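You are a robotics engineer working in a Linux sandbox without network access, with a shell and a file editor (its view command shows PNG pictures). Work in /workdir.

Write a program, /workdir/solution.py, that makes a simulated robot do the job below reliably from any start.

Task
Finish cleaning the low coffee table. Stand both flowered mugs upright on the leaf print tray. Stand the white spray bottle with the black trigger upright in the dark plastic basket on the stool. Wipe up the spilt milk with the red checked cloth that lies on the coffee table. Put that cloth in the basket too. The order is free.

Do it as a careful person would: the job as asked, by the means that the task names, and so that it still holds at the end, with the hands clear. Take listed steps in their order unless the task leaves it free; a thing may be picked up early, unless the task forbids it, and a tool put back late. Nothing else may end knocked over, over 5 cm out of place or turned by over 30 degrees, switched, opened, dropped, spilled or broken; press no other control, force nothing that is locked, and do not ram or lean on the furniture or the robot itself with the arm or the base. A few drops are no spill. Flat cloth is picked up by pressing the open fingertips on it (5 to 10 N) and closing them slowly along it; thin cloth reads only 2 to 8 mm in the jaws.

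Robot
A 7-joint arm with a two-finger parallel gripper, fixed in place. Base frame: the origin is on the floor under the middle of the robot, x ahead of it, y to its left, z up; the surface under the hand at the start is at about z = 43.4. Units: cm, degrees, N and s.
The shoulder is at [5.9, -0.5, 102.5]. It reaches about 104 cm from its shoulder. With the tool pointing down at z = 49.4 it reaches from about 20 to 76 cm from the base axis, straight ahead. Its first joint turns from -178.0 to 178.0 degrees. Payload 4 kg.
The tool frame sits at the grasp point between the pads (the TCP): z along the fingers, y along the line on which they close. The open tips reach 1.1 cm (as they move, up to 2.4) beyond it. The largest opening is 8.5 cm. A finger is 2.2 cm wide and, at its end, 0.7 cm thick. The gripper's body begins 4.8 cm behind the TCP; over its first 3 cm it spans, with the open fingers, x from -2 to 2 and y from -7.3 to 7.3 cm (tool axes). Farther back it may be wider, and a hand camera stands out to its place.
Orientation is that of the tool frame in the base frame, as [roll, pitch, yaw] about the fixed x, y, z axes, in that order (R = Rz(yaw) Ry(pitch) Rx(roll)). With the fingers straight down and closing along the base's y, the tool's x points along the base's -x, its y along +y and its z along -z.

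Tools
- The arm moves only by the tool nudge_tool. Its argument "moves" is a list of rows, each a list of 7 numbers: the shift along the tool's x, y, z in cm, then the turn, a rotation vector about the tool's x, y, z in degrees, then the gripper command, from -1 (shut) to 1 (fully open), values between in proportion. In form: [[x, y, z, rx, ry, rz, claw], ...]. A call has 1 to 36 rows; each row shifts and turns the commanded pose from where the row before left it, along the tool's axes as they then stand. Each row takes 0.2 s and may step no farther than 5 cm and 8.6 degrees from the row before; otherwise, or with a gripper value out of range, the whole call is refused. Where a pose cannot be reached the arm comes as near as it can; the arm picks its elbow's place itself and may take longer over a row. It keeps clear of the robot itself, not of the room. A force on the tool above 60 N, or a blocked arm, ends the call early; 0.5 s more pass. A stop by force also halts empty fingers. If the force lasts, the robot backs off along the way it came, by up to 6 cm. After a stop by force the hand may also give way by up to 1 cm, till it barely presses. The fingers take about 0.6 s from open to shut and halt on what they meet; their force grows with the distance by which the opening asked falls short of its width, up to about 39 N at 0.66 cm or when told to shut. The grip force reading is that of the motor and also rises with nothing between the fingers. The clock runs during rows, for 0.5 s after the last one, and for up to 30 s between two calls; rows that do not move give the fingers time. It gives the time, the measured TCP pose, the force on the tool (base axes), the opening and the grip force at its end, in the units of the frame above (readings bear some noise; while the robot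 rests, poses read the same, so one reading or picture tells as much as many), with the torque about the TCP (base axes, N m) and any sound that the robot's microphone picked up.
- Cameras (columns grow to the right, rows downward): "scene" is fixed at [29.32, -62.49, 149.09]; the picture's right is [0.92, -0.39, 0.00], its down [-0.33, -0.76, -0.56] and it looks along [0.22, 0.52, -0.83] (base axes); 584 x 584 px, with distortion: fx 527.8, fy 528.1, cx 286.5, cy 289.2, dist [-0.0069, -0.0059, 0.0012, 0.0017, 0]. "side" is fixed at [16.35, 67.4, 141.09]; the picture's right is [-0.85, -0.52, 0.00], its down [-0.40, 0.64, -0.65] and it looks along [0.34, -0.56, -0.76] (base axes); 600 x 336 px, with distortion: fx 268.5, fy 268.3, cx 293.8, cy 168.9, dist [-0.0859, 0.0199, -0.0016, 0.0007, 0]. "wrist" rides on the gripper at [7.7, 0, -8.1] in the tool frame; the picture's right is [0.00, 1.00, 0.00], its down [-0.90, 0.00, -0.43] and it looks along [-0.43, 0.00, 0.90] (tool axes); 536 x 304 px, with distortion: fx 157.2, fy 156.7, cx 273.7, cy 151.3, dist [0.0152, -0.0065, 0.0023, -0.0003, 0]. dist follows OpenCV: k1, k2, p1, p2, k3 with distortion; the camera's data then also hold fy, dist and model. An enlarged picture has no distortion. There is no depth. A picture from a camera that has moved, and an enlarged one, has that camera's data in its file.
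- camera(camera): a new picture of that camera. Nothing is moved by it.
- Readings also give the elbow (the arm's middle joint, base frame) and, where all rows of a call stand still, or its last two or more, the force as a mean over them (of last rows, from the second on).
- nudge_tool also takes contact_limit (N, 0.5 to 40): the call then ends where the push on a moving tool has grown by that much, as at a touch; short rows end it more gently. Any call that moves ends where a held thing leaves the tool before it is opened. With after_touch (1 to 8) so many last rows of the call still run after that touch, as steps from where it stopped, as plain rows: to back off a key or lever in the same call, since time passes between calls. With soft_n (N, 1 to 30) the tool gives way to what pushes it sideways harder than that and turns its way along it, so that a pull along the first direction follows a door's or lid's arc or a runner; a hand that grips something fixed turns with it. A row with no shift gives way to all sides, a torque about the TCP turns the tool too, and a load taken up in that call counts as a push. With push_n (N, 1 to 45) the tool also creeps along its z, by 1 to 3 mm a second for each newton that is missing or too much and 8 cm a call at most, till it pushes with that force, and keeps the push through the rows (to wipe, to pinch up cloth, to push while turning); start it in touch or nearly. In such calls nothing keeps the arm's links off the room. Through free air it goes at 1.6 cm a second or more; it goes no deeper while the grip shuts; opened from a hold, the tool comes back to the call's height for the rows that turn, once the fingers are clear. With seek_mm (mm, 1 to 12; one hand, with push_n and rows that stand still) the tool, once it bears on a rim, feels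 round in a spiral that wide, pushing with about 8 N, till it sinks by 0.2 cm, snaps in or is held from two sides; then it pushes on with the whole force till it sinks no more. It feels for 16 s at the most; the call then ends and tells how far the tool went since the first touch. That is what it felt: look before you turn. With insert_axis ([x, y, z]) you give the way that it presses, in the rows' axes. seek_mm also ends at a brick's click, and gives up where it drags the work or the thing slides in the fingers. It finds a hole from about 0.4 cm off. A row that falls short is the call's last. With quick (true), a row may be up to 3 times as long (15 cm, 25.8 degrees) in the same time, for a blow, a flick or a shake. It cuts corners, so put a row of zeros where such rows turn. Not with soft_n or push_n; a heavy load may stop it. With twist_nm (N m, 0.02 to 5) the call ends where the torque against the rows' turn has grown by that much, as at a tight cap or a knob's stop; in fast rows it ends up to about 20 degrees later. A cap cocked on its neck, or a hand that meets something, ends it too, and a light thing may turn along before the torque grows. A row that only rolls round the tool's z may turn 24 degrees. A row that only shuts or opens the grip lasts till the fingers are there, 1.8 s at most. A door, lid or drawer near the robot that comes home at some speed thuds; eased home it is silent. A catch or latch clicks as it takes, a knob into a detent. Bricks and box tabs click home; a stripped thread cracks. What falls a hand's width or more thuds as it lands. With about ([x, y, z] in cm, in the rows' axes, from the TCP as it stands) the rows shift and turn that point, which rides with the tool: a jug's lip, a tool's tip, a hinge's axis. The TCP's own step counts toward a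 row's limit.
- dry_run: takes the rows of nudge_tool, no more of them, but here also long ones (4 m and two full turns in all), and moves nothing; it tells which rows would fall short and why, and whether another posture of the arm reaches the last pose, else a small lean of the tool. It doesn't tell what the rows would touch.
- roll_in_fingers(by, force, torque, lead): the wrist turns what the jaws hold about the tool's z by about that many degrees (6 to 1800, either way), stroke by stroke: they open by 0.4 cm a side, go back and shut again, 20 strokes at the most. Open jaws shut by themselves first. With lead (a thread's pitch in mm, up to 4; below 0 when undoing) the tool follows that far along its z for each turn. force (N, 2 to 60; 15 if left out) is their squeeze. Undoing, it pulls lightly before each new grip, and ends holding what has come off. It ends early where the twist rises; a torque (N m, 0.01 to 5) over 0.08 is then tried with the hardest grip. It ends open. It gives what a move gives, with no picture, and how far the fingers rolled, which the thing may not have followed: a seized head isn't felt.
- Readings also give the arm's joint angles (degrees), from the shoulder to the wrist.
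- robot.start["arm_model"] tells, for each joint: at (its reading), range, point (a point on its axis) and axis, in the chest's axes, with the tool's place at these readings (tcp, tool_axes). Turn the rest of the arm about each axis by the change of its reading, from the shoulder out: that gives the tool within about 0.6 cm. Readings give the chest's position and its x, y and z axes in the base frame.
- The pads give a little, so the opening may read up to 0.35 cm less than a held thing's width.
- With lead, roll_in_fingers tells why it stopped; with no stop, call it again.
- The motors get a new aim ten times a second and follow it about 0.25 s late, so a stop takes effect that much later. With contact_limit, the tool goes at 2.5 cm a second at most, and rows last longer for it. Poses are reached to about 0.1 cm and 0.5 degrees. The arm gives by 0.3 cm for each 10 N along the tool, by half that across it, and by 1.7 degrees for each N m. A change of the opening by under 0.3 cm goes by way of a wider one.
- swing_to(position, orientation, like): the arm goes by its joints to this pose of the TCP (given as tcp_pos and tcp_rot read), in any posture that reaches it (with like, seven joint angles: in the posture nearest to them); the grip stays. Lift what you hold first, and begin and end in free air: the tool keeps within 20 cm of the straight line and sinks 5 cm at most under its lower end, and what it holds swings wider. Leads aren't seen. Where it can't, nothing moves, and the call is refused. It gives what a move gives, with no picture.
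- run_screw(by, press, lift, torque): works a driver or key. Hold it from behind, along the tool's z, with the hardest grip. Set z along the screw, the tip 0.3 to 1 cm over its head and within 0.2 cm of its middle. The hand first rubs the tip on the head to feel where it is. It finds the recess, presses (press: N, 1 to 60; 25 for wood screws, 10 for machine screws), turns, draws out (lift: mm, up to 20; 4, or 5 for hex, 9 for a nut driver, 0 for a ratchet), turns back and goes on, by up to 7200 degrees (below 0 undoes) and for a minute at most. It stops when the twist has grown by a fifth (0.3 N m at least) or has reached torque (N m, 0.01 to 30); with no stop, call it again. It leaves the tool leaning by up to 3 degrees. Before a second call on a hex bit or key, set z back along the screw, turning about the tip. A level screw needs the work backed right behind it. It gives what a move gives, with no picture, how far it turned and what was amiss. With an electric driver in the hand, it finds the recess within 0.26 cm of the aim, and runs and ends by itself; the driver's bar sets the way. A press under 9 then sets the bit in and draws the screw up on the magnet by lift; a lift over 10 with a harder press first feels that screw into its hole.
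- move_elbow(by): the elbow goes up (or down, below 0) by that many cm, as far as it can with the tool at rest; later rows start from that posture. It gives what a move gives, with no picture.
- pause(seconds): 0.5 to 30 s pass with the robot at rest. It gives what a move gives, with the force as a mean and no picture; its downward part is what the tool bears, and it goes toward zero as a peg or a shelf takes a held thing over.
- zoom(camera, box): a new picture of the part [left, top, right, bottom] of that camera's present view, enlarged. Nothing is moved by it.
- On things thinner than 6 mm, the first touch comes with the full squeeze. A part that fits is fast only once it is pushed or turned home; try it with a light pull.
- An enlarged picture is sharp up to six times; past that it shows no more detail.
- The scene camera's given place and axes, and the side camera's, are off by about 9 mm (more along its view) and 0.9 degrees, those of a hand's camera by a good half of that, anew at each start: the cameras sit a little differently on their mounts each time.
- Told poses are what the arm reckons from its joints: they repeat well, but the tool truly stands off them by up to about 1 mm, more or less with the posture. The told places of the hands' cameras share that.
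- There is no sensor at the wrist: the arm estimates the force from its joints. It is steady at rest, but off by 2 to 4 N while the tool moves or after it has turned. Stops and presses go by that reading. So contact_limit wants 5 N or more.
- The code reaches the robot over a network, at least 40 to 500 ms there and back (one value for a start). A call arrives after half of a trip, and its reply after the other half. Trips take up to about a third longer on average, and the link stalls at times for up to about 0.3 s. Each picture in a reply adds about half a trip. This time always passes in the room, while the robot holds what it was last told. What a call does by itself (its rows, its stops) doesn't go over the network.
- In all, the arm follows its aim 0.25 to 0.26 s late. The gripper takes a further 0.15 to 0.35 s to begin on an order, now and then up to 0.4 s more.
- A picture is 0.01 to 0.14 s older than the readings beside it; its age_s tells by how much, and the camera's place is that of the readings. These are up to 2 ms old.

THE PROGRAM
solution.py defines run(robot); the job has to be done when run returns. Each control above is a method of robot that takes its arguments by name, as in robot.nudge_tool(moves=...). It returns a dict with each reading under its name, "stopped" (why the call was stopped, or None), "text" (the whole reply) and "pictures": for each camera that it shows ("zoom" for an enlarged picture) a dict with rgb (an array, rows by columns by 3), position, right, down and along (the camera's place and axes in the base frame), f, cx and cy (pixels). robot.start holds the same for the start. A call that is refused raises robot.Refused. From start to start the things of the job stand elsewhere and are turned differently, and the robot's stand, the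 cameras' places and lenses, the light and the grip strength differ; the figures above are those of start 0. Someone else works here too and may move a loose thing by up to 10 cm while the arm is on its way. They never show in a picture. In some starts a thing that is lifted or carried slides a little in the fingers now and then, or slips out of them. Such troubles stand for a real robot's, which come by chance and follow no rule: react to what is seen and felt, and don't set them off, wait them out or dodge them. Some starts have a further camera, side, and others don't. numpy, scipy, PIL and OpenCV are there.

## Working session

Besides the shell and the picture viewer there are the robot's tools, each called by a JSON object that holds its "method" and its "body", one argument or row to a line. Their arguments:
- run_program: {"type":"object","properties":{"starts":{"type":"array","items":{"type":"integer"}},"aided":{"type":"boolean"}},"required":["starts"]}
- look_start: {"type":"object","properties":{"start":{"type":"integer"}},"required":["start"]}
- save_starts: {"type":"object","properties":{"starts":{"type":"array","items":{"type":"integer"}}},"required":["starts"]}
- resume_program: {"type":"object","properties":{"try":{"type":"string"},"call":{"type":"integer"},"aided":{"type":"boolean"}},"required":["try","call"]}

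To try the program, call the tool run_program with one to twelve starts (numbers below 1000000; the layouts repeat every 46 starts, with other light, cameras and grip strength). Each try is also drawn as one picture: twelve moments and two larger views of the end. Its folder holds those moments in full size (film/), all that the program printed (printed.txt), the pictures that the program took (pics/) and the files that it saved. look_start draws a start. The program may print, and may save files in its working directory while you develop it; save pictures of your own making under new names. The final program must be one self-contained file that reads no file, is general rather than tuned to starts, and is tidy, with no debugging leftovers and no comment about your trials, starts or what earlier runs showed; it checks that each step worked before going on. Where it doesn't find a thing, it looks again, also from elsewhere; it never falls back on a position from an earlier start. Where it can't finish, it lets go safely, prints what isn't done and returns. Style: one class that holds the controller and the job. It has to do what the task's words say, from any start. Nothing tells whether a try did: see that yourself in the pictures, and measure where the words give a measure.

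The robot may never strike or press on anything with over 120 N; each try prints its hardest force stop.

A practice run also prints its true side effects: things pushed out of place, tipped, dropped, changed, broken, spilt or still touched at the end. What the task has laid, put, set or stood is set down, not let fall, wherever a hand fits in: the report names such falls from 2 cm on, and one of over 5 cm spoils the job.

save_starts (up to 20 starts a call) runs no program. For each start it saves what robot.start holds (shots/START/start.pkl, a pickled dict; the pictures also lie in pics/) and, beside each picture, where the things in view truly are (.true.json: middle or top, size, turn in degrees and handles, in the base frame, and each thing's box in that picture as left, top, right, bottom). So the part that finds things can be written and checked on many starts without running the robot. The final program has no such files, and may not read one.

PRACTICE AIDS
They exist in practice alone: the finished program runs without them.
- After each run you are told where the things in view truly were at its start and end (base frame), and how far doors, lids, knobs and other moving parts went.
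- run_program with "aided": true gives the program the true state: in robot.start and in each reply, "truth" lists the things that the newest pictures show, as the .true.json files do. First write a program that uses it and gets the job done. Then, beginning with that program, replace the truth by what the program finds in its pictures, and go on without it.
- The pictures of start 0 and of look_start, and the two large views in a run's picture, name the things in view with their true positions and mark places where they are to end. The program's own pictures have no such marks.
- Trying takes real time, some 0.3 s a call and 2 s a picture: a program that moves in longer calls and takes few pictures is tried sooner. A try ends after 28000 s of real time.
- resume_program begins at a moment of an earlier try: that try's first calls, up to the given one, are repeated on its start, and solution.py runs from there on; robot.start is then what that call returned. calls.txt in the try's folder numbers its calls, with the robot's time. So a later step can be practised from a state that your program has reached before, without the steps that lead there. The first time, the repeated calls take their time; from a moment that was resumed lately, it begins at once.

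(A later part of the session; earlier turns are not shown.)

```bash
cd /workdir && mkdir -p dev && cat > dev/common.py <<'E'
import pickle, json, numpy as np, cv2, glob, os
def load(s):
    d=pickle.load(open(f'/workdir/shots/{s}/start.pkl','rb'))
    th={}
    for c in d['pictures']:
        t=json.load(open(f'/workdir/shots/{s}/pics/000_{c}.true.json'))['things']
        for x in t:
            key=(x['name'],tuple(x.get('centre',x.get('top'))))
            th[key]=x
    return d,list(th.values())
def sheet(ims,cols,path):
    h=max(i.shape[0] for i in ims); w=max(i.shape[1] for i in ims)
    rows=(len(ims)+cols-1)//cols
    S=np.zeros((rows*h,cols*w,3),np.uint8)
    for k,i in enumerate(ims):
        if i.ndim==2: i=np.dstack([i]*3)
        S[k//cols*h:k//cols*h+i.shape[0],k%cols*w:k%cols*w+i.shape[1]]=i
    cv2.imwrite(path,S[...,::-1])
E
cd dev && python3 -c "
from common import *
ims=[]
for s in range(36):
    d,t=load(s)
    im=d['pictures']['scene']['rgb'].copy()
    cv2.putText(im,str(s),(5,25),0,1,(255,255,0),2)
    ims.append(im)
    print(s,d['tcp_pos'],d['tcp_rot'],d['chest position'],d['joint angles'],{c:(p['rgb'].shape[:2],p['f'],list(np.round(p['position']).astype(int).tolist())) for c,p in d['pictures'].items()})
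    for x in t:
        if x['name'] in('black spray trigger','spray head'): continue
        print('    ',x['name'],x.get('centre',x.get('top')),x.get('size',''),x.get('yaw',''),x.get('foot_top_z',''),x.get('corners',''),x.get('top_z',''),x.get('now',''))
for k in range(6):
    sheet(ims[k*6:k*6+6],3,f'/workdir/dev/s{k}.png')
"
```

```text
0 [53.16, 11.26, 86.33] [180.0, 0.0, 180.0] [-0.0, 0.0, 102.49] [-13.6, 43.4, -45.2, 92.9, 34.9, 58.6, 137.4] {'scene': ((584, 584), 527.8, [29, -62, 149]), 'wrist': ((304, 536), 157.2, [45, 11, 94]), 'side': ((336, 600), 268.5, [16, 67, 141])}
     flowered mug [43.1, 44.7, 47.7] [11.2, 7.3, 8.5] -122.0 [43.4, 51.9]   
     leaf print tray [67.6, 40.9, 43.7] [27.0, 13.6] 75.0    
     flowered mug [59.5, 10.6, 47.7] [11.2, 7.3, 8.5] -82.0 [43.4, 51.9]   
     spray bottle [77.0, -1.7, 52.0] [8.8, 8.8, 17.2] -90.0 [43.4, 60.6]   
     plastic basket [61.4, -43.3, 45.3] [14.6, 21.4] 81.0    
     checked cloth [57.4, -4.4, 43.7]    [[69.0, 8.3, 43.5], [44.9, 9.5, 43.5], [43.6, -16.2, 43.5], [69.6, -17.7, 43.5]] 46.7 
     plastic basket [61.4, -43.3, 50.7] [19.6, 26.4, 11.5] 81.0 [45.0, 56.5]   
     black spray nozzle [77.0, 4.2, 64.0]      90.0
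1 [56.01, -25.04, 82.21] [-180.0, 0.0, -179.9] [-0.02, 0.01, 102.49] [-10.9, 48.5, 29.2, 80.2, -25.6, 57.8, -134.4] {'scene': ((584, 584), 464.2, [106, 8, 138]), 'wrist': ((304, 536), 157.2, [48, -25, 90]), 'side': ((336, 600), 406.0, [48, 101, 164])}
     flowered mug [67.3, -17.5, 47.7] [11.2, 7.3, 8.5] -119.0 [43.4, 51.9]   
     leaf print tray [34.0, -20.8, 43.7] [27.0, 13.6] -87.0    
     flowered mug [75.0, 3.1, 47.7] [11.2, 7.3, 8.5] -157.0 [43.4, 51.9]   
     spray bottle [26.2, 20.0, 52.0] [8.8, 8.8, 17.2] 90.0 [43.4, 60.6]   
     plastic basket [47.8, 50.1, 45.3] [14.6, 21.4] 92.0    
     checked cloth [52.8, 15.2, 43.5]    [[40.3, 28.3, 43.5], [39.9, 2.2, 43.5], [66.2, 1.5, 43.5], [66.6, 27.5, 43.5]] 43.7 
     plastic basket [47.8, 50.1, 50.7] [19.6, 26.4, 11.5] 92.0 [45.0, 56.5]   
     leaf print tray [34.0, -20.8, 44.2] [35.0, 20.0, 1.6] -87.0 [43.4, 45.0]   
2 [25.57, 34.4, 85.17] [180.0, 0.0, -180.0] [0.01, 0.01, 102.5] [58.4, 27.1, -2.4, 112.3, 1.6, 40.6, 118.2] {'scene': ((584, 584), 476.4, [12, -57, 135]), 'wrist': ((304, 536), 157.2, [18, 34, 93]), 'side': ((336, 600), 299.5, [115, -38, 135])}
     flowered mug [49.6, 47.3, 47.7] [11.2, 7.3, 8.5] 169.0 [43.4, 51.9]   
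     leaf print tray [73.3, 42.2, 43.7] [27.0, 13.6] 78.0    
     flowered mug [47.8, 32.1, 47.7] [11.2, 7.3, 8.5] -41.0 [43.4, 51.9]   
     spray bottle [77.0, 7.3, 52.0] [8.8, 8.8, 17.2] -90.0 [43.4, 60.6]   
     plastic basket [62.9, -32.4, 45.3] [14.6, 21.4] 14.0    
     checked cloth [57.2, 4.8, 43.5]    [[69.7, -8.3, 43.5], [70.1, 17.8, 43.5], [43.8, 18.5, 43.5], [43.4, -7.5, 43.5]] 43.7 
     plastic basket [62.9, -32.4, 50.7] [19.6, 26.4, 11.5] 14.0 [45.0, 56.5]   
3 [55.53, -9.74, 81.54] [180.0, 0.1, -180.0] [-0.01, 0.01, 102.48] [12.5, 45.9, 39.8, 93.5, -34.9, 53.5, -140.0] {'scene': ((584, 584), 478.6, [-5, -93, 146]), 'wrist': ((304, 536), 157.2, [48, -10, 90]), 'side': ((336, 600), 396.1, [85, -106, 122])}
     flowered mug [55.1, 11.0, 47.7] [11.2, 7.3, 8.5] 150.0 [43.4, 51.9]   
     leaf print tray [81.2, -18.0, 43.7] [27.0, 13.6] 128.0    
     flowered mug [40.5, -31.9, 47.7] [11.2, 7.3, 8.5] -42.0 [43.4, 51.9]   
     spray bottle [50.4, -51.4, 52.0] [8.8, 8.8, 17.2] -135.0 [43.4, 60.6]   
     plastic basket [7.0, -70.1, 45.3] [14.6, 21.4] 42.0    
     checked cloth [30.1, -43.5, 43.6]    [[48.1, -43.3, 43.5], [30.9, -24.7, 43.5], [11.7, -42.3, 43.5], [29.7, -61.5, 43.5]] 45.4 
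     plastic basket [7.0, -70.1, 50.7] [19.6, 26.4, 11.5] 42.0 [45.0, 56.5]   
     black spray nozzle [54.6, -47.2, 64.0]      90.0
4 [21.78, 44.44, 87.0] [-180.0, 0.0, 180.0] [-0.01, -0.0, 102.49] [69.8, 32.9, -0.7, 96.4, 0.5, 50.8, 109.2] {'scene': ((584, 584), 497.3, [56, -57, 130]), 'wrist': ((304, 536), 157.2, [14, 44, 95]), 'side': ((336, 600), 319.7, [2, 118, 130])}
     flowered mug [74.1, 18.8, 47.7] [11.2, 7.3, 8.5] -126.0 [43.4, 51.9]   
     leaf print tray [58.9, -9.1, 43.7] [27.0, 13.6] 130.0    
     flowered mug [61.1, 37.8, 47.7] [11.2, 7.3, 8.5] -78.0 [43.4, 51.9]   
     spray bottle [20.4, 26.2, 52.0] [8.8, 8.8, 17.2] 135.0 [43.4, 60.6]   
     plastic basket [0.1, 72.5, 45.3] [14.6, 21.4] 48.0    
     checked cloth [26.7, 48.1, 43.5]    [[8.5, 48.5, 43.5], [26.7, 29.8, 43.5], [45.8, 47.9, 43.5], [27.6, 66.5, 43.5]] 43.7 
     plastic basket [0.1, 72.5, 50.7] [19.6, 26.4, 11.5] 48.0 [45.0, 56.5]   
     black spray nozzle [24.6, 22.0, 64.0]      90.0
5 [55.07, 4.98, 77.89] [180.0, 0.1, -180.0] [0.0, 0.0, 102.46] [-17.8, 51.3, -39.6, 95.2, 41.2, 49.0, 140.6] {'scene': ((584, 584), 594.3, [-40, 90, 121]), 'wrist': ((304, 536), 157.2, [47, 5, 86]), 'side': ((336, 600), 401.7, [20, 122, 121])}
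     flowered mug [79.4, 24.6, 47.7] [11.2, 7.3, 8.5] -53.0 [43.4, 51.9]   
     leaf print tray [51.1, -1.6, 43.7] [27.0, 13.6] -122.0    
     flowered mug [48.7, 31.8, 47.7] [11.2, 7.3, 8.5] 114.0 [43.4, 51.9]   
     spray bottle [18.6, 32.7, 52.0] [8.8, 8.8, 17.2] 135.0 [43.4, 60.6]   
     plastic basket [5.3, 65.0, 45.3] [14.6, 21.4] -39.0    
     checked cloth [33.4, 41.0, 43.6]    [[15.5, 40.9, 43.6], [33.6, 22.9, 43.5], [52.4, 41.2, 43.5], [34.0, 59.4, 43.5]] 45.6 
     plastic basket [5.3, 65.0, 50.7] [19.6, 26.4, 11.5] -39.0 [45.0, 56.5]   
     leaf print tray [51.1, -1.6, 44.2] [35.0, 20.0, 1.6] -122.0 [43.4, 45.0]   
     black spray nozzle [22.8, 28.5, 64.0]      90.0
6 [49.4, 18.19, 83.43] [-180.0, 0.0, 179.9] [0.01, -0.01, 102.5] [2.5, 40.5, -31.6, 97.9, 26.7, 49.3, 134.1] {'scene': ((584, 584), 486.3, [123, -40, 129]), 'wrist': ((304, 536), 157.2, [42, 18, 91]), 'side': ((336, 600), 276.6, [3, 81, 129])}
     flowered mug [48.4, 61.3, 47.7] [11.2, 7.3, 8.5] 67.0 [43.4, 51.9]   
     leaf print tray [65.0, 41.5, 43.7] [27.0, 13.6] 175.0    
     flowered mug [36.6, 46.9, 47.7] [11.2, 7.3, 8.5] 157.0 [43.4, 51.9]   
     spray bottle [72.0, -0.5, 52.0] [8.8, 8.8, 17.2] -90.0 [43.4, 60.6]   
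     plastic basket [59.2, -36.2, 45.3] [14.6, 21.4] 8.0    
     checked cloth [52.1, -0.2, 43.5]    [[64.7, -13.2, 43.5], [65.1, 12.8, 43.5], [38.8, 13.5, 43.5], [38.4, -12.5, 43.5]] 43.7 
     plastic basket [59.2, -36.2, 50.7] [19.6, 26.4, 11.5] 8.0 [45.0, 56.5]   
     black spray nozzle [72.0, 5.4, 64.0]      90.0
7 [42.27, -34.15, 86.25] [180.0, 0.0, -180.0] [-0.0, 0.0, 102.48] [-40.8, 36.2, 4.1, 91.4, -3.0, 52.4, -134.0] {'scene': ((584, 584), 431.9, [53, 39, 146]), 'wrist': ((304, 536), 157.2, [35, -34, 94]), 'side': ((336, 600), 370.5, [-41, -84, 172])}
     flowered mug [68.3, 13.5, 47.7] [11.2, 7.3, 8.5] 166.0 [43.4, 51.9]   
     leaf print tray [78.8, -22.3, 43.7] [27.0, 13.6] 16.0    
     flowered mug [52.5, 1.4, 47.7] [11.2, 7.3, 8.5] -110.0 [43.4, 51.9]   
     spray bottle [52.2, -49.6, 52.0] [8.8, 8.8, 17.2] -135.0 [43.4, 60.6]   
     plastic basket [7.7, -70.1, 45.3] [14.6, 21.4] -135.0    
     checked cloth [29.7, -44.0, 43.5]    [[29.3, -62.2, 43.5], [48.0, -44.0, 43.5], [29.9, -24.9, 43.5], [11.2, -43.1, 43.5]] 43.7 
     plastic basket [7.7, -70.1, 50.7] [19.6, 26.4, 11.5] -135.0 [45.0, 56.5]   
     black spray nozzle [56.4, -45.4, 64.0]      90.0
8 [31.76, 43.57, 81.88] [180.0, 0.0, 179.9] [0.0, -0.01, 102.47] [59.3, 41.0, 0.0, 91.9, 0.0, 47.1, 120.7] {'scene': ((584, 584), 486.4, [118, -40, 135]), 'wrist': ((304, 536), 157.2, [24, 44, 90]), 'side': ((336, 600), 419.1, [-7, -77, 159])}
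     flowered mug [48.6, 44.4, 47.7] [11.2, 7.3, 8.5] 153.0 [43.4, 51.9]   
     leaf print tray [71.5, 45.3, 43.7] [27.0, 13.6] 86.0    
     flowered mug [49.1, 32.2, 47.7] [11.2, 7.3, 8.5] 16.0 [43.4, 51.9]   
     spray bottle [82.0, 17.9, 52.0] [8.8, 8.8, 17.2] -90.0 [43.4, 60.6]   
     plastic basket [67.8, -34.4, 45.3] [14.6, 21.4] 79.0    
     checked cloth [62.2, 4.8, 43.5]    [[74.7, -8.3, 43.5], [75.1, 17.8, 43.5], [48.8, 18.5, 43.5], [48.4, -7.5, 43.5]] 43.7 
     plastic basket [67.8, -34.4, 50.7] [19.6, 26.4, 11.5] 79.0 [45.0, 56.5]   
9 [38.76, 16.39, 79.84] [180.0, 0.0, 180.0] [-0.01, 0.01, 102.47] [14.7, 32.5, -15.9, 120.2, 17.4, 29.4, 136.6] {'scene': ((584, 584), 548.3, [53, -70, 134]), 'wrist': ((304, 536), 157.2, [31, 16, 88]), 'side': ((336, 600), 289.2, [10, 52, 128])}
     flowered mug [54.7, 38.3, 47.7] [11.2, 7.3, 8.5] 98.0 [43.4, 51.9]   
     leaf print tray [76.2, 23.2, 43.7] [27.0, 13.6] 95.0    
     flowered mug [49.3, 13.9, 47.7] [11.2, 7.3, 8.5] 7.0 [43.4, 51.9]   
     spray bottle [81.3, -10.0, 52.0] [8.8, 8.8, 17.2] -90.0 [43.4, 60.6]   
     plastic basket [62.2, -40.1, 45.3] [14.6, 21.4] -89.0    
     checked cloth [57.2, -5.1, 43.5]    [[69.7, -18.2, 43.5], [69.7, 7.5, 44.9], [43.7, 8.5, 43.5], [43.4, -17.5, 43.5]] 44.9 
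     plastic basket [62.2, -40.1, 50.7] [19.6, 26.4, 11.5] -89.0 [45.0, 56.5]   
10 [46.71, -28.91, 79.83] [-180.0, 0.0, -180.0] [0.0, 0.0, 102.5] [-28.0, 42.4, 11.9, 94.7, -11.6, 44.1, -134.7] {'scene': ((584, 584), 461.6, [111, -53, 130]), 'wrist': ((304, 536), 157.2, [39, -29, 88]), 'side': ((336, 600), 281.0, [-13, 63, 130])}
     flowered mug [37.2, 56.3, 47.7] [11.2, 7.3, 8.5] -126.0 [43.4, 51.9]   
     leaf print tray [70.1, 48.6, 43.7] [27.0, 13.6] 151.0    
     flowered mug [50.3, 12.5, 47.7] [11.2, 7.3, 8.5] -84.0 [43.4, 51.9]   
     spray bottle [77.0, 2.9, 52.0] [8.8, 8.8, 17.2] -90.0 [43.4, 60.6]   
     plastic basket [59.2, -39.4, 45.3] [14.6, 21.4] 178.0    
     checked cloth [56.8, -5.0, 43.5]    [[69.8, -17.5, 43.5], [68.9, 8.3, 43.5], [43.2, 8.2, 43.5], [43.6, -17.7, 43.5]] 43.9 
     plastic basket [59.2, -39.4, 50.7] [19.6, 26.4, 11.5] 178.0 [45.0, 56.5]   
11 [37.31, 36.88, 86.25] [180.0, 0.1, 180.0] [0.02, -0.01, 102.48] [48.5, 34.8, -1.7, 94.4, 1.3, 50.8, 129.2] {'scene': ((584, 584), 544.3, [-40, 53, 133]), 'wrist': ((304, 536), 157.2, [30, 37, 94]), 'side': ((336, 600), 405.4, [29, 111, 134])}
     flowered mug [85.1, 3.0, 47.7] [11.2, 7.3, 8.5] -130.0 [43.4, 51.9]   
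     leaf print tray [50.8, 11.2, 43.7] [27.0, 13.6] -5.0    
     flowered mug [66.4, 41.9, 47.7] [11.2, 7.3, 8.5] -157.0 [43.4, 51.9]   
     spray bottle [26.3, 27.4, 52.0] [8.8, 8.8, 17.2] 135.0 [43.4, 60.6]   
     plastic basket [10.3, 62.7, 45.3] [14.6, 21.4] -138.0    
     checked cloth [40.8, 41.0, 43.5]    [[22.7, 41.4, 43.5], [40.8, 22.7, 43.5], [59.9, 40.8, 43.5], [41.8, 59.5, 43.5]] 43.7 
     plastic basket [10.3, 62.7, 50.7] [19.6, 26.4, 11.5] -138.0 [45.0, 56.5]   
     black spray nozzle [30.5, 23.2, 64.0]      90.0
12 [44.96, -27.16, 79.72] [-180.0, 0.0, -180.0] [-0.01, -0.02, 102.48] [-27.4, 40.3, 11.7, 99.8, -11.6, 41.0, -134.8] {'scene': ((584, 584), 484.3, [60, 104, 124]), 'wrist': ((304, 536), 157.2, [37, -27, 88]), 'side': ((336, 600), 307.2, [-4, 79, 123])}
     flowered mug [52.7, 66.4, 47.7] [11.2, 7.3, 8.5] 113.0 [43.4, 51.9]   
     leaf print tray [75.6, 41.7, 43.7] [27.0, 13.6] 100.0    
     flowered mug [43.0, 32.4, 47.7] [11.2, 7.3, 8.5] 23.0 [43.4, 51.9]   
     spray bottle [85.8, 5.0, 52.0] [8.8, 8.8, 17.2] -90.0 [43.4, 60.6]   
     plastic basket [68.5, -28.5, 45.3] [14.6, 21.4] 9.0    
     checked cloth [62.2, 9.8, 43.5]    [[74.7, -3.3, 43.5], [75.1, 22.8, 43.5], [48.8, 23.5, 43.5], [48.4, -2.5, 43.5]] 43.7 
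     plastic basket [68.5, -28.5, 50.7] [19.6, 26.4, 11.5] 9.0 [45.0, 56.5]   
13 [37.81, 39.04, 77.83] [-180.0, 0.0, -180.0] [0.0, -0.01, 102.48] [50.0, 44.7, -1.1, 93.9, 1.1, 41.3, 128.4] {'scene': ((584, 584), 489.1, [74, -63, 137]), 'wrist': ((304, 536), 157.2, [30, 39, 86]), 'side': ((336, 600), 419.1, [112, 87, 162])}
     flowered mug [54.1, 52.0, 47.7] [11.2, 7.3, 8.5] -47.0 [43.4, 51.9]   
     leaf print tray [76.8, 21.7, 43.7] [27.0, 13.6] -5.0    
     flowered mug [47.0, 26.3, 47.7] [11.2, 7.3, 8.5] -29.0 [43.4, 51.9]   
     spray bottle [75.7, 0.0, 52.0] [8.8, 8.8, 17.2] -90.0 [43.4, 60.6]   
     plastic basket [65.1, -32.2, 45.3] [14.6, 21.4] 79.0    
     checked cloth [62.4, 4.8, 43.8]    [[75.0, 17.3, 43.8], [49.2, 18.4, 43.5], [48.7, -7.6, 43.5], [74.8, -7.8, 43.5]] 45.5 
     plastic basket [65.1, -32.2, 50.7] [19.6, 26.4, 11.5] 79.0 [45.0, 56.5]   
14 [49.94, -10.39, 79.86] [-180.0, 0.1, -180.0] [0.0, 0.0, 102.49] [7.9, 40.9, 32.3, 105.2, -31.0, 42.9, -138.6] {'scene': ((584, 584), 691.1, [-24, -84, 134]), 'wrist': ((304, 536), 157.2, [42, -10, 88]), 'side': ((336, 600), 385.1, [-19, 67, 117])}
     flowered mug [46.7, 59.7, 47.7] [11.2, 7.3, 8.5] 107.0 [43.4, 51.9]   
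     leaf print tray [63.3, 19.8, 43.7] [27.0, 13.6] 85.0    
     flowered mug [44.2, 35.3, 47.7] [11.2, 7.3, 8.5] 165.0 [43.4, 51.9]   
     spray bottle [76.3, -5.0, 52.0] [8.8, 8.8, 17.2] -90.0 [43.4, 60.6]   
     plastic basket [58.1, -32.8, 45.3] [14.6, 21.4] -97.0    
     checked cloth [52.2, -0.1, 43.7]    [[64.8, 12.5, 43.8], [39.2, 13.5, 43.5], [38.5, -12.4, 43.5], [64.8, -13.0, 43.5]] 45.1 
     plastic basket [58.1, -32.8, 50.7] [19.6, 26.4, 11.5] -97.0 [45.0, 56.5]   
     black spray nozzle [76.3, 0.9, 64.0]      90.0
15 [44.03, -30.23, 86.17] [180.0, 0.0, -180.0] [-0.01, 0.01, 102.5] [-32.6, 35.1, 9.2, 94.3, -6.8, 51.2, -135.5] {'scene': ((584, 584), 434.7, [69, -117, 131]), 'wrist': ((304, 536), 157.2, [36, -30, 94]), 'side': ((336, 600), 251.9, [73, 41, 144])}
     flowered mug [1.2, -77.1, 47.7] [11.2, 7.3, 8.5] -101.0 [43.4, 51.9]   
     leaf print tray [19.2, -51.3, 43.7] [27.0, 13.6] -139.0    
     flowered mug [50.0, -64.0, 47.7] [11.2, 7.3, 8.5] -149.0 [43.4, 51.9]   
     spray bottle [31.3, -22.5, 52.0] [8.8, 8.8, 17.2] 45.0 [43.4, 60.6]   
     plastic basket [76.6, 3.2, 45.3] [14.6, 21.4] 25.0    
     checked cloth [55.2, -26.7, 43.5]    [[55.6, -8.5, 43.5], [36.9, -26.7, 43.5], [55.0, -45.8, 43.5], [73.6, -27.6, 43.5]] 43.7 
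     plastic basket [76.6, 3.2, 50.7] [19.6, 26.4, 11.5] 25.0 [45.0, 56.5]   
     black spray nozzle [27.1, -26.7, 64.0]      90.0
16 [44.38, 8.14, 79.05] [180.0, 0.2, -179.9] [-0.01, 0.0, 102.48] [-8.8, 38.2, -29.4, 115.4, 32.8, 34.4, 137.0] {'scene': ((584, 584), 534.4, [98, -73, 120]), 'wrist': ((304, 536), 157.2, [37, 8, 87]), 'side': ((336, 600), 419.1, [20, -114, 138])}
     flowered mug [39.2, 59.2, 47.7] [11.2, 7.3, 8.5] 88.0 [43.4, 51.9]   
     leaf print tray [68.9, 42.3, 43.7] [27.0, 13.6] -70.0    
     flowered mug [55.4, 13.2, 47.7] [11.2, 7.3, 8.5] 14.0 [43.4, 51.9]   
     spray bottle [77.0, -1.0, 52.0] [8.8, 8.8, 17.2] -90.0 [43.4, 60.6]   
     plastic basket [62.2, -40.1, 45.3] [14.6, 21.4] -89.0    
     checked cloth [57.1, -5.2, 43.5]    [[69.7, -18.3, 43.5], [70.1, 7.8, 43.5], [43.8, 8.5, 43.5], [43.4, -17.5, 43.5]] 43.7 
     plastic basket [62.2, -40.1, 50.7] [19.6, 26.4, 11.5] -89.0 [45.0, 56.5]   
     black spray nozzle [77.0, 4.9, 64.0]      90.0
17 [31.61, 43.35, 84.31] [180.0, 0.1, -179.9] [-0.02, -0.01, 102.49] [59.1, 38.5, -0.4, 91.4, 0.4, 50.1, 120.4] {'scene': ((584, 584), 471.6, [30, 107, 140]), 'wrist': ((304, 536), 157.2, [24, 43, 92]), 'side': ((336, 600), 419.1, [130, 70, 163])}
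     flowered mug [86.8, 6.1, 47.7] [11.2, 7.3, 8.5] 46.0 [43.4, 51.9]   
     leaf print tray [54.9, -7.6, 43.7] [27.0, 13.6] -144.0    
     flowered mug [59.3, 37.8, 47.7] [11.2, 7.3, 8.5] -178.0 [43.4, 51.9]   
     spray bottle [25.7, 20.9, 52.0] [8.8, 8.8, 17.2] 135.0 [43.4, 60.6]   
< truncated lines 155-162 >
...  flowered mug [60.9, 23.7, 47.7] [11.2, 7.3, 8.5] 52.0 [43.4, 51.9]   
     spray bottle [82.0, 3.4, 52.0] [8.8, 8.8, 17.2] -90.0 [43.4, 60.6]   
     plastic basket [69.3, -32.3, 45.3] [14.6, 21.4] 161.0    
     checked cloth [62.1, 4.9, 43.5]    [[74.5, 17.2, 45.8], [48.8, 18.5, 43.5], [48.4, -7.5, 43.5], [74.7, -8.2, 43.5]] 45.8 
     plastic basket [69.3, -32.3, 50.7] [19.6, 26.4, 11.5] 161.0 [45.0, 56.5]   
     black spray nozzle [82.0, 9.3, 64.0]      90.0
19 [40.82, 28.21, 81.04] [-180.0, 0.0, -180.0] [-0.01, -0.0, 102.47] [33.6, 36.8, -7.8, 104.2, 7.3, 39.4, 134.5] {'scene': ((584, 584), 472.6, [35, 119, 118]), 'wrist': ((304, 536), 157.2, [33, 28, 89]), 'side': ((336, 600), 300.2, [64, -50, 118])}
     flowered mug [75.9, 19.8, 47.7] [11.2, 7.3, 8.5] 16.0 [43.4, 51.9]   
     leaf print tray [55.5, 2.1, 43.7] [27.0, 13.6] 172.0    
     flowered mug [59.1, 37.4, 47.7] [11.2, 7.3, 8.5] 36.0 [43.4, 51.9]   
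     spray bottle [23.1, 30.7, 52.0] [8.8, 8.8, 17.2] 135.0 [43.4, 60.6]   
     plastic basket [8.8, 67.5, 45.3] [14.6, 21.4] -46.0    
     checked cloth [33.7, 48.1, 43.5]    [[15.6, 48.5, 43.5], [33.7, 29.8, 43.5], [52.8, 47.9, 43.5], [34.7, 66.5, 43.5]] 43.7 
     plastic basket [8.8, 67.5, 50.7] [19.6, 26.4, 11.5] -46.0 [45.0, 56.5]   
     black spray nozzle [27.2, 26.5, 64.0]      90.0
20 [44.12, 34.92, 77.86] [180.0, 0.0, -180.0] [-0.01, -0.01, 102.49] [41.0, 46.0, -2.3, 90.9, 2.4, 43.2, 135.7] {'scene': ((584, 584), 519.8, [101, -74, 121]), 'wrist': ((304, 536), 157.2, [36, 35, 86]), 'side': ((336, 600), 419.1, [-17, -90, 139])}
     flowered mug [56.2, 55.4, 47.7] [11.2, 7.3, 8.5] -133.0 [43.4, 51.9]   
     leaf print tray [74.0, 31.5, 43.7] [27.0, 13.6] -90.0    
     flowered mug [49.9, 10.9, 47.7] [11.2, 7.3, 8.5] 31.0 [43.4, 51.9]   
     spray bottle [77.0, 1.5, 52.0] [8.8, 8.8, 17.2] -90.0 [43.4, 60.6]   
     plastic basket [57.8, -41.6, 45.3] [14.6, 21.4] -178.0    
     checked cloth [57.0, -4.9, 43.5]    [[69.9, 8.0, 43.5], [43.9, 8.7, 43.8], [43.3, -17.3, 43.5], [69.5, -18.1, 43.5]] 44.6 
     plastic basket [57.8, -41.6, 50.7] [19.6, 26.4, 11.5] -178.0 [45.0, 56.5]   
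21 [8.31, -43.11, 86.88] [180.0, 0.0, 180.0] [-0.02, 0.01, 102.47] [-87.8, 28.8, -1.0, 104.4, 0.7, 46.8, -93.5] {'scene': ((584, 584), 453.5, [57, 36, 148]), 'wrist': ((304, 536), 157.2, [1, -43, 95]), 'side': ((336, 600), 254.3, [-8, -95, 143])}
     flowered mug [74.9, 8.1, 47.7] [11.2, 7.3, 8.5] 44.0 [43.4, 51.9]   
     leaf print tray [79.6, -23.8, 43.7] [27.0, 13.6] -137.0    
     flowered mug [61.4, -4.5, 47.7] [11.2, 7.3, 8.5] -61.0 [43.4, 51.9]   
     spray bottle [52.8, -49.1, 52.0] [8.8, 8.8, 17.2] -135.0 [43.4, 60.6]   
     plastic basket [12.6, -74.2, 45.3] [14.6, 21.4] 139.0    
     checked cloth [29.7, -44.1, 43.5]    [[29.3, -62.2, 43.5], [48.0, -44.0, 43.5], [29.9, -24.9, 43.5], [11.2, -43.1, 43.5]] 43.7 
     plastic basket [12.6, -74.2, 50.7] [19.6, 26.4, 11.5] 139.0 [45.0, 56.5]   
22 [47.36, 4.65, 87.9] [-180.0, 0.0, -179.9] [-0.02, -0.01, 102.48] [-29.1, 38.0, -54.3, 105.4, 37.0, 56.3, 138.9] {'scene': ((584, 584), 515.1, [-37, 57, 126]), 'wrist': ((304, 536), 157.2, [40, 5, 96]), 'side': ((336, 600), 305.5, [128, 31, 126])}
     flowered mug [8.9, 74.0, 47.7] [11.2, 7.3, 8.5] -153.0 [43.4, 51.9]   
     leaf print tray [46.4, 70.0, 43.7] [27.0, 13.6] 121.0    
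     flowered mug [31.5, 53.7, 47.7] [11.2, 7.3, 8.5] 32.0 [43.4, 51.9]   
     spray bottle [64.9, 50.8, 52.0] [8.8, 8.8, 17.2] -45.0 [43.4, 60.6]   
     plastic basket [78.3, 22.0, 45.3] [14.6, 21.4] -24.0    
     checked cloth [51.3, 43.9, 43.7]    [[51.2, 61.6, 43.8], [32.3, 44.2, 43.5], [50.4, 25.5, 43.5], [69.3, 43.9, 43.5]] 45.1 
     plastic basket [78.3, 22.0, 50.7] [19.6, 26.4, 11.5] -24.0 [45.0, 56.5]   
23 [45.6, 5.63, 78.34] [-180.0, 0.0, 180.0] [-0.0, -0.0, 102.48] [-15.6, 41.3, -34.3, 113.9, 38.7, 36.6, 135.8] {'scene': ((584, 584), 453.5, [136, 41, 120]), 'wrist': ((304, 536), 157.2, [38, 6, 86]), 'side': ((336, 600), 389.3, [20, -68, 125])}
     flowered mug [51.1, 46.0, 47.7] [11.2, 7.3, 8.5] -130.0 [43.4, 51.9]   
     leaf print tray [71.1, 46.7, 43.7] [27.0, 13.6] -89.0    
     flowered mug [48.5, 25.0, 47.7] [11.2, 7.3, 8.5] -72.0 [43.4, 51.9]   
     spray bottle [76.3, 5.0, 52.0] [8.8, 8.8, 17.2] -90.0 [43.4, 60.6]   
     plastic basket [66.8, -25.7, 45.3] [14.6, 21.4] 155.0    
     checked cloth [62.2, 10.5, 44.5]    [[74.0, 21.8, 43.5], [48.6, 23.2, 46.2], [48.7, 0.3, 43.5], [74.3, -2.4, 43.5]] 47.5 
     plastic basket [66.8, -25.7, 50.7] [19.6, 26.4, 11.5] 155.0 [45.0, 56.5]   
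     black spray nozzle [76.3, 10.9, 64.0]      90.0
24 [53.5, 8.27, 82.75] [-179.9, 0.2, 180.0] [0.01, 0.01, 102.47] [-14.2, 44.7, -39.5, 95.8, 34.6, 52.2, 141.0] {'scene': ((584, 584), 552.2, [11, 44, 137]), 'wrist': ((304, 536), 157.2, [46, 8, 91]), 'side': ((336, 600), 379.1, [30, -37, 143])}
     flowered mug [58.1, 41.7, 47.7] [11.2, 7.3, 8.5] 123.0 [43.4, 51.9]   
     leaf print tray [78.4, 37.4, 43.7] [27.0, 13.6] -83.0    
     flowered mug [49.9, 25.4, 47.7] [11.2, 7.3, 8.5] -160.0 [43.4, 51.9]   
     spray bottle [84.9, 5.0, 52.0] [8.8, 8.8, 17.2] -90.0 [43.4, 60.6]   
     plastic basket [70.0, -22.7, 45.3] [14.6, 21.4] 3.0    
     checked cloth [62.0, 10.1, 43.6]    [[74.4, 22.5, 45.8], [48.8, 23.5, 44.9], [48.2, -2.1, 43.5], [74.4, -2.8, 43.5]] 45.8 
     plastic basket [70.0, -22.7, 50.7] [19.6, 26.4, 11.5] 3.0 [45.0, 56.5]   
     black spray nozzle [84.9, 10.9, 64.0]      90.0
25 [51.34, -11.74, 85.4] [-180.0, 0.0, 180.0] [0.01, -0.01, 102.48] [10.8, 38.2, 39.7, 99.2, -29.4, 53.4, -139.1] {'scene': ((584, 584), 475.8, [75, -78, 142]), 'wrist': ((304, 536), 157.2, [44, -12, 94]), 'side': ((336, 600), 353.4, [102, 77, 165])}
     flowered mug [44.9, 38.1, 47.7] [11.2, 7.3, 8.5] 92.0 [43.4, 51.9]   
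     leaf print tray [81.5, 28.1, 43.7] [27.0, 13.6] -99.0    
     flowered mug [58.6, 17.1, 47.7] [11.2, 7.3, 8.5] -2.0 [43.4, 51.9]   
     spray bottle [82.0, -8.2, 52.0] [8.8, 8.8, 17.2] -90.0 [43.4, 60.6]   
     plastic basket [66.5, -49.3, 45.3] [14.6, 21.4] -73.0    
     checked cloth [62.1, -10.2, 43.5]    [[74.7, -23.2, 43.5], [75.1, 2.8, 43.5], [48.8, 3.5, 43.5], [48.4, -22.5, 43.5]] 43.7 
     plastic basket [66.5, -49.3, 50.7] [19.6, 26.4, 11.5] -73.0 [45.0, 56.5]   
     black spray nozzle [82.0, -2.3, 64.0]      90.0
26 [54.66, 23.6, 87.14] [179.9, 0.1, 180.0] [-0.01, 0.01, 102.47] [8.9, 44.4, -30.6, 80.4, 23.9, 61.5, 136.3] {'scene': ((584, 584), 449.8, [102, -33, 113]), 'wrist': ((304, 536), 157.2, [47, 24, 95]), 'side': ((336, 600), 337.5, [43, -60, 113])}
     flowered mug [26.5, 66.8, 47.7] [11.2, 7.3, 8.5] 125.0 [43.4, 51.9]   
     leaf print tray [62.3, 53.0, 43.7] [27.0, 13.6] -67.0    
     flowered mug [23.5, 38.5, 47.7] [11.2, 7.3, 8.5] -107.0 [43.4, 51.9]   
     spray bottle [61.9, 20.0, 52.0] [8.8, 8.8, 17.2] -90.0 [43.4, 60.6]   
     plastic basket [52.2, -10.1, 45.3] [14.6, 21.4] -88.0    
     checked cloth [47.3, 24.9, 43.6]    [[59.9, 12.2, 43.6], [60.0, 37.8, 44.3], [33.8, 38.4, 43.5], [33.6, 12.4, 43.5]] 44.6 
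     plastic basket [52.2, -10.1, 50.7] [19.6, 26.4, 11.5] -88.0 [45.0, 56.5]   
     black spray nozzle [61.9, 25.9, 64.0]      90.0
27 [47.7, 17.74, 86.99] [180.0, 0.1, 179.9] [-0.01, -0.02, 102.49] [1.8, 35.2, -32.1, 99.4, 22.9, 52.0, 136.4] {'scene': ((584, 584), 508.8, [138, -30, 117]), 'wrist': ((304, 536), 157.2, [40, 18, 95]), 'side': ((336, 600), 274.5, [40, 99, 117])}
     flowered mug [59.5, 60.3, 47.7] [11.2, 7.3, 8.5] -61.0 [43.4, 51.9]   
     leaf print tray [76.9, 31.6, 43.7] [27.0, 13.6] -50.0    
     flowered mug [44.9, 27.9, 47.7] [11.2, 7.3, 8.5] 4.0 [43.4, 51.9]   
     spray bottle [82.0, 3.5, 52.0] [8.8, 8.8, 17.2] -90.0 [43.4, 60.6]   
     plastic basket [69.6, -28.1, 45.3] [14.6, 21.4] -93.0    
     checked cloth [62.2, 4.8, 43.5]    [[74.7, -8.3, 43.5], [75.1, 17.8, 43.5], [48.8, 18.5, 43.5], [48.4, -7.5, 43.5]] 43.7 
     plastic basket [69.6, -28.1, 50.7] [19.6, 26.4, 11.5] -93.0 [45.0, 56.5]   
     black spray nozzle [82.0, 9.4, 64.0]      90.0
28 [50.32, 22.78, 80.29] [-180.0, 0.0, -180.0] [0.01, 0.01, 102.48] [15.6, 43.6, -18.6, 93.8, 17.9, 45.6, 138.0] {'scene': ((584, 584), 516.7, [21, -86, 124]), 'wrist': ((304, 536), 157.2, [43, 23, 88]), 'side': ((336, 600), 339.2, [129, 27, 124])}
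     flowered mug [45.9, 28.4, 47.7] [11.2, 7.3, 8.5] -168.0 [43.4, 51.9]   
     leaf print tray [73.1, 30.7, 43.7] [27.0, 13.6] 82.0    
     flowered mug [53.9, 12.3, 47.7] [11.2, 7.3, 8.5] -93.0 [43.4, 51.9]   
     spray bottle [72.0, -10.8, 52.0] [8.8, 8.8, 17.2] -90.0 [43.4, 60.6]   
     plastic basket [58.7, -45.1, 45.3] [14.6, 21.4] 67.0    
     checked cloth [52.1, -10.2, 43.5]    [[64.7, -23.3, 43.5], [65.1, 2.8, 43.5], [38.8, 3.5, 43.5], [38.4, -22.5, 43.5]] 43.7 
     plastic basket [58.7, -45.1, 50.7] [19.6, 26.4, 11.5] 67.0 [45.0, 56.5]   
     black spray nozzle [72.0, -4.9, 64.0]      90.0
     leaf print tray [73.1, 30.7, 44.2] [35.0, 20.0, 1.6] 82.0 [43.4, 45.0]   
29 [49.41, 30.0, 81.2] [180.0, -0.1, 179.9] [0.0, -0.01, 102.47] [26.2, 44.9, -13.9, 87.0, 12.8, 49.7, 135.4] {'scene': ((584, 584), 502.5, [117, 30, 121]), 'wrist': ((304, 536), 157.2, [42, 30, 89]), 'side': ((336, 600), 417.7, [-51, 128, 139])}
     flowered mug [73.8, 24.9, 47.7] [11.2, 7.3, 8.5] -74.0 [43.4, 51.9]   
     leaf print tray [56.8, 1.9, 43.7] [27.0, 13.6] -149.0    
     flowered mug [56.9, 44.5, 47.7] [11.2, 7.3, 8.5] -159.0 [43.4, 51.9]   
     spray bottle [28.3, 25.5, 52.0] [8.8, 8.8, 17.2] 135.0 [43.4, 60.6]   
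     plastic basket [4.0, 70.3, 45.3] [14.6, 21.4] 94.0    
     checked cloth [33.7, 48.1, 43.5]    [[15.6, 48.5, 43.5], [33.7, 29.8, 43.5], [52.8, 47.9, 43.5], [34.7, 66.5, 43.5]] 43.7 
     plastic basket [4.0, 70.3, 50.7] [19.6, 26.4, 11.5] 94.0 [45.0, 56.5]   
     black spray nozzle [32.5, 21.3, 64.0]      90.0
30 [57.28, 6.88, 86.39] [179.9, 0.2, -180.0] [0.0, 0.0, 102.48] [-20.4, 49.4, -51.8, 85.9, 41.2, 64.8, 140.6] {'scene': ((584, 584), 430.5, [43, 74, 146]), 'wrist': ((304, 536), 157.2, [50, 7, 94]), 'side': ((336, 600), 354.1, [20, -72, 153])}
     flowered mug [40.0, 51.8, 47.7] [11.2, 7.3, 8.5] -42.0 [43.4, 51.9]   
     leaf print tray [66.4, 35.9, 43.7] [27.0, 13.6] -92.0    
     flowered mug [53.1, 7.9, 47.7] [11.2, 7.3, 8.5] -84.0 [43.4, 51.9]   
     spray bottle [72.0, -6.8, 52.0] [8.8, 8.8, 17.2] -90.0 [43.4, 60.6]   
     plastic basket [54.8, -57.9, 45.3] [14.6, 21.4] -95.0    
     checked cloth [52.1, -20.2, 43.5]    [[64.7, -33.3, 43.5], [65.1, -7.2, 43.5], [38.8, -6.5, 43.5], [38.4, -32.5, 43.5]] 43.7 
     plastic basket [54.8, -57.9, 50.7] [19.6, 26.4, 11.5] -95.0 [45.0, 56.5]   
     black spray nozzle [72.0, -0.9, 64.0]      90.0
31 [48.4, 15.05, 84.82] [-180.0, 0.0, -180.0] [0.01, -0.01, 102.47] [-2.3, 37.4, -33.1, 101.3, 26.0, 49.1, 137.2] {'scene': ((584, 584), 746.0, [-5, 99, 160]), 'wrist': ((304, 536), 157.2, [41, 15, 93]), 'side': ((336, 600), 391.4, [98, 85, 122])}
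     flowered mug [78.2, -14.8, 47.7] [11.2, 7.3, 8.5] 86.0 [43.4, 51.9]   
     leaf print tray [42.1, -23.8, 43.7] [27.0, 13.6] -41.0    
     flowered mug [63.5, 2.7, 47.7] [11.2, 7.3, 8.5] -144.0 [43.4, 51.9]   
     spray bottle [41.7, 25.0, 52.0] [8.8, 8.8, 17.2] 90.0 [43.4, 60.6]   
     plastic basket [54.0, 55.4, 45.3] [14.6, 21.4] 104.0    
     checked cloth [57.6, 20.3, 43.6]    [[44.9, 32.8, 43.5], [44.9, 7.4, 43.5], [71.1, 6.9, 43.5], [71.1, 32.9, 43.5]] 45.4 
     plastic basket [54.0, 55.4, 50.7] [19.6, 26.4, 11.5] 104.0 [45.0, 56.5]   
     black spray nozzle [41.7, 19.1, 64.0]      90.0
32 [50.34, 7.87, 87.61] [-180.0, 0.0, -180.0] [0.0, -0.0, 102.48] [-19.8, 39.1, -47.1, 99.2, 33.5, 56.8, 140.0] {'scene': ((584, 584), 479.9, [19, -65, 122]), 'wrist': ((304, 536), 157.2, [43, 8, 96]), 'side': ((336, 600), 317.0, [116, -45, 122])}
     flowered mug [44.2, 64.2, 47.7] [11.2, 7.3, 8.5] -119.0 [43.4, 51.9]   
     leaf print tray [71.1, 47.3, 43.7] [27.0, 13.6] 73.0    
     flowered mug [48.6, 28.4, 47.7] [11.2, 7.3, 8.5] -93.0 [43.4, 51.9]   
     spray bottle [78.5, 5.0, 52.0] [8.8, 8.8, 17.2] -90.0 [43.4, 60.6]   
     plastic basket [67.2, -25.1, 45.3] [14.6, 21.4] -89.0    
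     checked cloth [62.4, 9.7, 43.6]    [[75.4, 22.4, 43.5], [49.1, 23.3, 43.5], [48.7, -2.5, 43.5], [75.0, -2.8, 43.5]] 45.8 
     plastic basket [67.2, -25.1, 50.7] [19.6, 26.4, 11.5] -89.0 [45.0, 56.5]   
     black spray nozzle [78.5, 10.9, 64.0]      90.0
33 [52.87, 17.65, 84.61] [-180.0, 0.0, 180.0] [0.0, 0.0, 102.47] [0.7, 42.8, -33.1, 90.9, 27.2, 54.5, 137.2] {'scene': ((584, 584), 441.1, [128, 49, 126]), 'wrist': ((304, 536), 157.2, [45, 18, 93]), 'side': ((336, 600), 381.6, [4, -70, 126])}
     flowered mug [48.7, 55.4, 47.7] [11.2, 7.3, 8.5] 90.0 [43.4, 51.9]   
     leaf print tray [76.4, 31.4, 43.7] [27.0, 13.6] -84.0    
     flowered mug [46.3, 16.0, 47.7] [11.2, 7.3, 8.5] -134.0 [43.4, 51.9]   
     spray bottle [77.0, 5.0, 52.0] [8.8, 8.8, 17.2] -90.0 [43.4, 60.6]   
     plastic basket [58.8, -41.6, 45.3] [14.6, 21.4] -166.0    
     checked cloth [57.1, -5.2, 43.5]    [[69.7, -18.3, 43.5], [70.1, 7.8, 43.5], [43.8, 8.5, 43.5], [43.4, -17.5, 43.5]] 43.7 
     plastic basket [58.8, -41.6, 50.7] [19.6, 26.4, 11.5] -166.0 [45.0, 56.5]   
     black spray nozzle [77.0, 10.9, 64.0]      90.0
34 [29.58, 29.86, 82.59] [180.0, 0.0, -179.9] [0.02, -0.0, 102.49] [50.0, 28.7, -1.9, 116.6, 1.6, 34.7, 127.1] {'scene': ((584, 584), 465.4, [63, -48, 133]), 'wrist': ((304, 536), 157.2, [22, 30, 91]), 'side': ((336, 600), 419.1, [145, 10, 157])}
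     flowered mug [69.9, -16.9, 47.7] [11.2, 7.3, 8.5] 177.0 [43.4, 51.9]   
     leaf print tray [39.3, -8.3, 43.7] [27.0, 13.6] 0.0    
     flowered mug [74.4, -6.5, 47.7] [11.2, 7.3, 8.5] 161.0 [43.4, 51.9]   
     spray bottle [33.0, 12.2, 52.0] [8.8, 8.8, 17.2] 90.0 [43.4, 60.6]   
     plastic basket [53.6, 60.1, 45.3] [14.6, 21.4] -179.0    
     checked cloth [52.8, 25.2, 43.5]    [[40.3, 38.3, 43.5], [39.9, 12.2, 43.5], [66.2, 11.5, 43.5], [66.6, 37.5, 43.5]] 43.7 
     plastic basket [53.6, 60.1, 50.7] [19.6, 26.4, 11.5] -179.0 [45.0, 56.5]   
     black spray nozzle [33.0, 6.3, 64.0]      90.0
35 [36.75, 32.43, 84.13] [-180.0, 0.0, -180.0] [-0.01, 0.0, 102.47] [44.5, 33.1, -2.8, 103.1, 2.2, 43.9, 131.6] {'scene': ((584, 584), 474.6, [54, 74, 146]), 'wrist': ((304, 536), 157.2, [29, 32, 92]), 'side': ((336, 600), 372.0, [15, -71, 131])}
     flowered mug [40.5, 55.1, 47.7] [11.2, 7.3, 8.5] -89.0 [43.4, 51.9]   
     leaf print tray [72.6, 35.3, 43.7] [27.0, 13.6] 3.0    
     flowered mug [53.6, 15.1, 47.7] [11.2, 7.3, 8.5] -81.0 [43.4, 51.9]   
     spray bottle [77.0, 0.3, 52.0] [8.8, 8.8, 17.2] -90.0 [43.4, 60.6]   
     plastic basket [62.3, -38.5, 45.3] [14.6, 21.4] -6.0    
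     checked cloth [57.1, -5.2, 43.5]    [[69.7, -18.3, 43.5], [70.1, 7.8, 43.5], [43.8, 8.5, 43.5], [43.4, -17.5, 43.5]] 43.7 
     plastic basket [62.3, -38.5, 50.7] [19.6, 26.4, 11.5] -6.0 [45.0, 56.5]   
```

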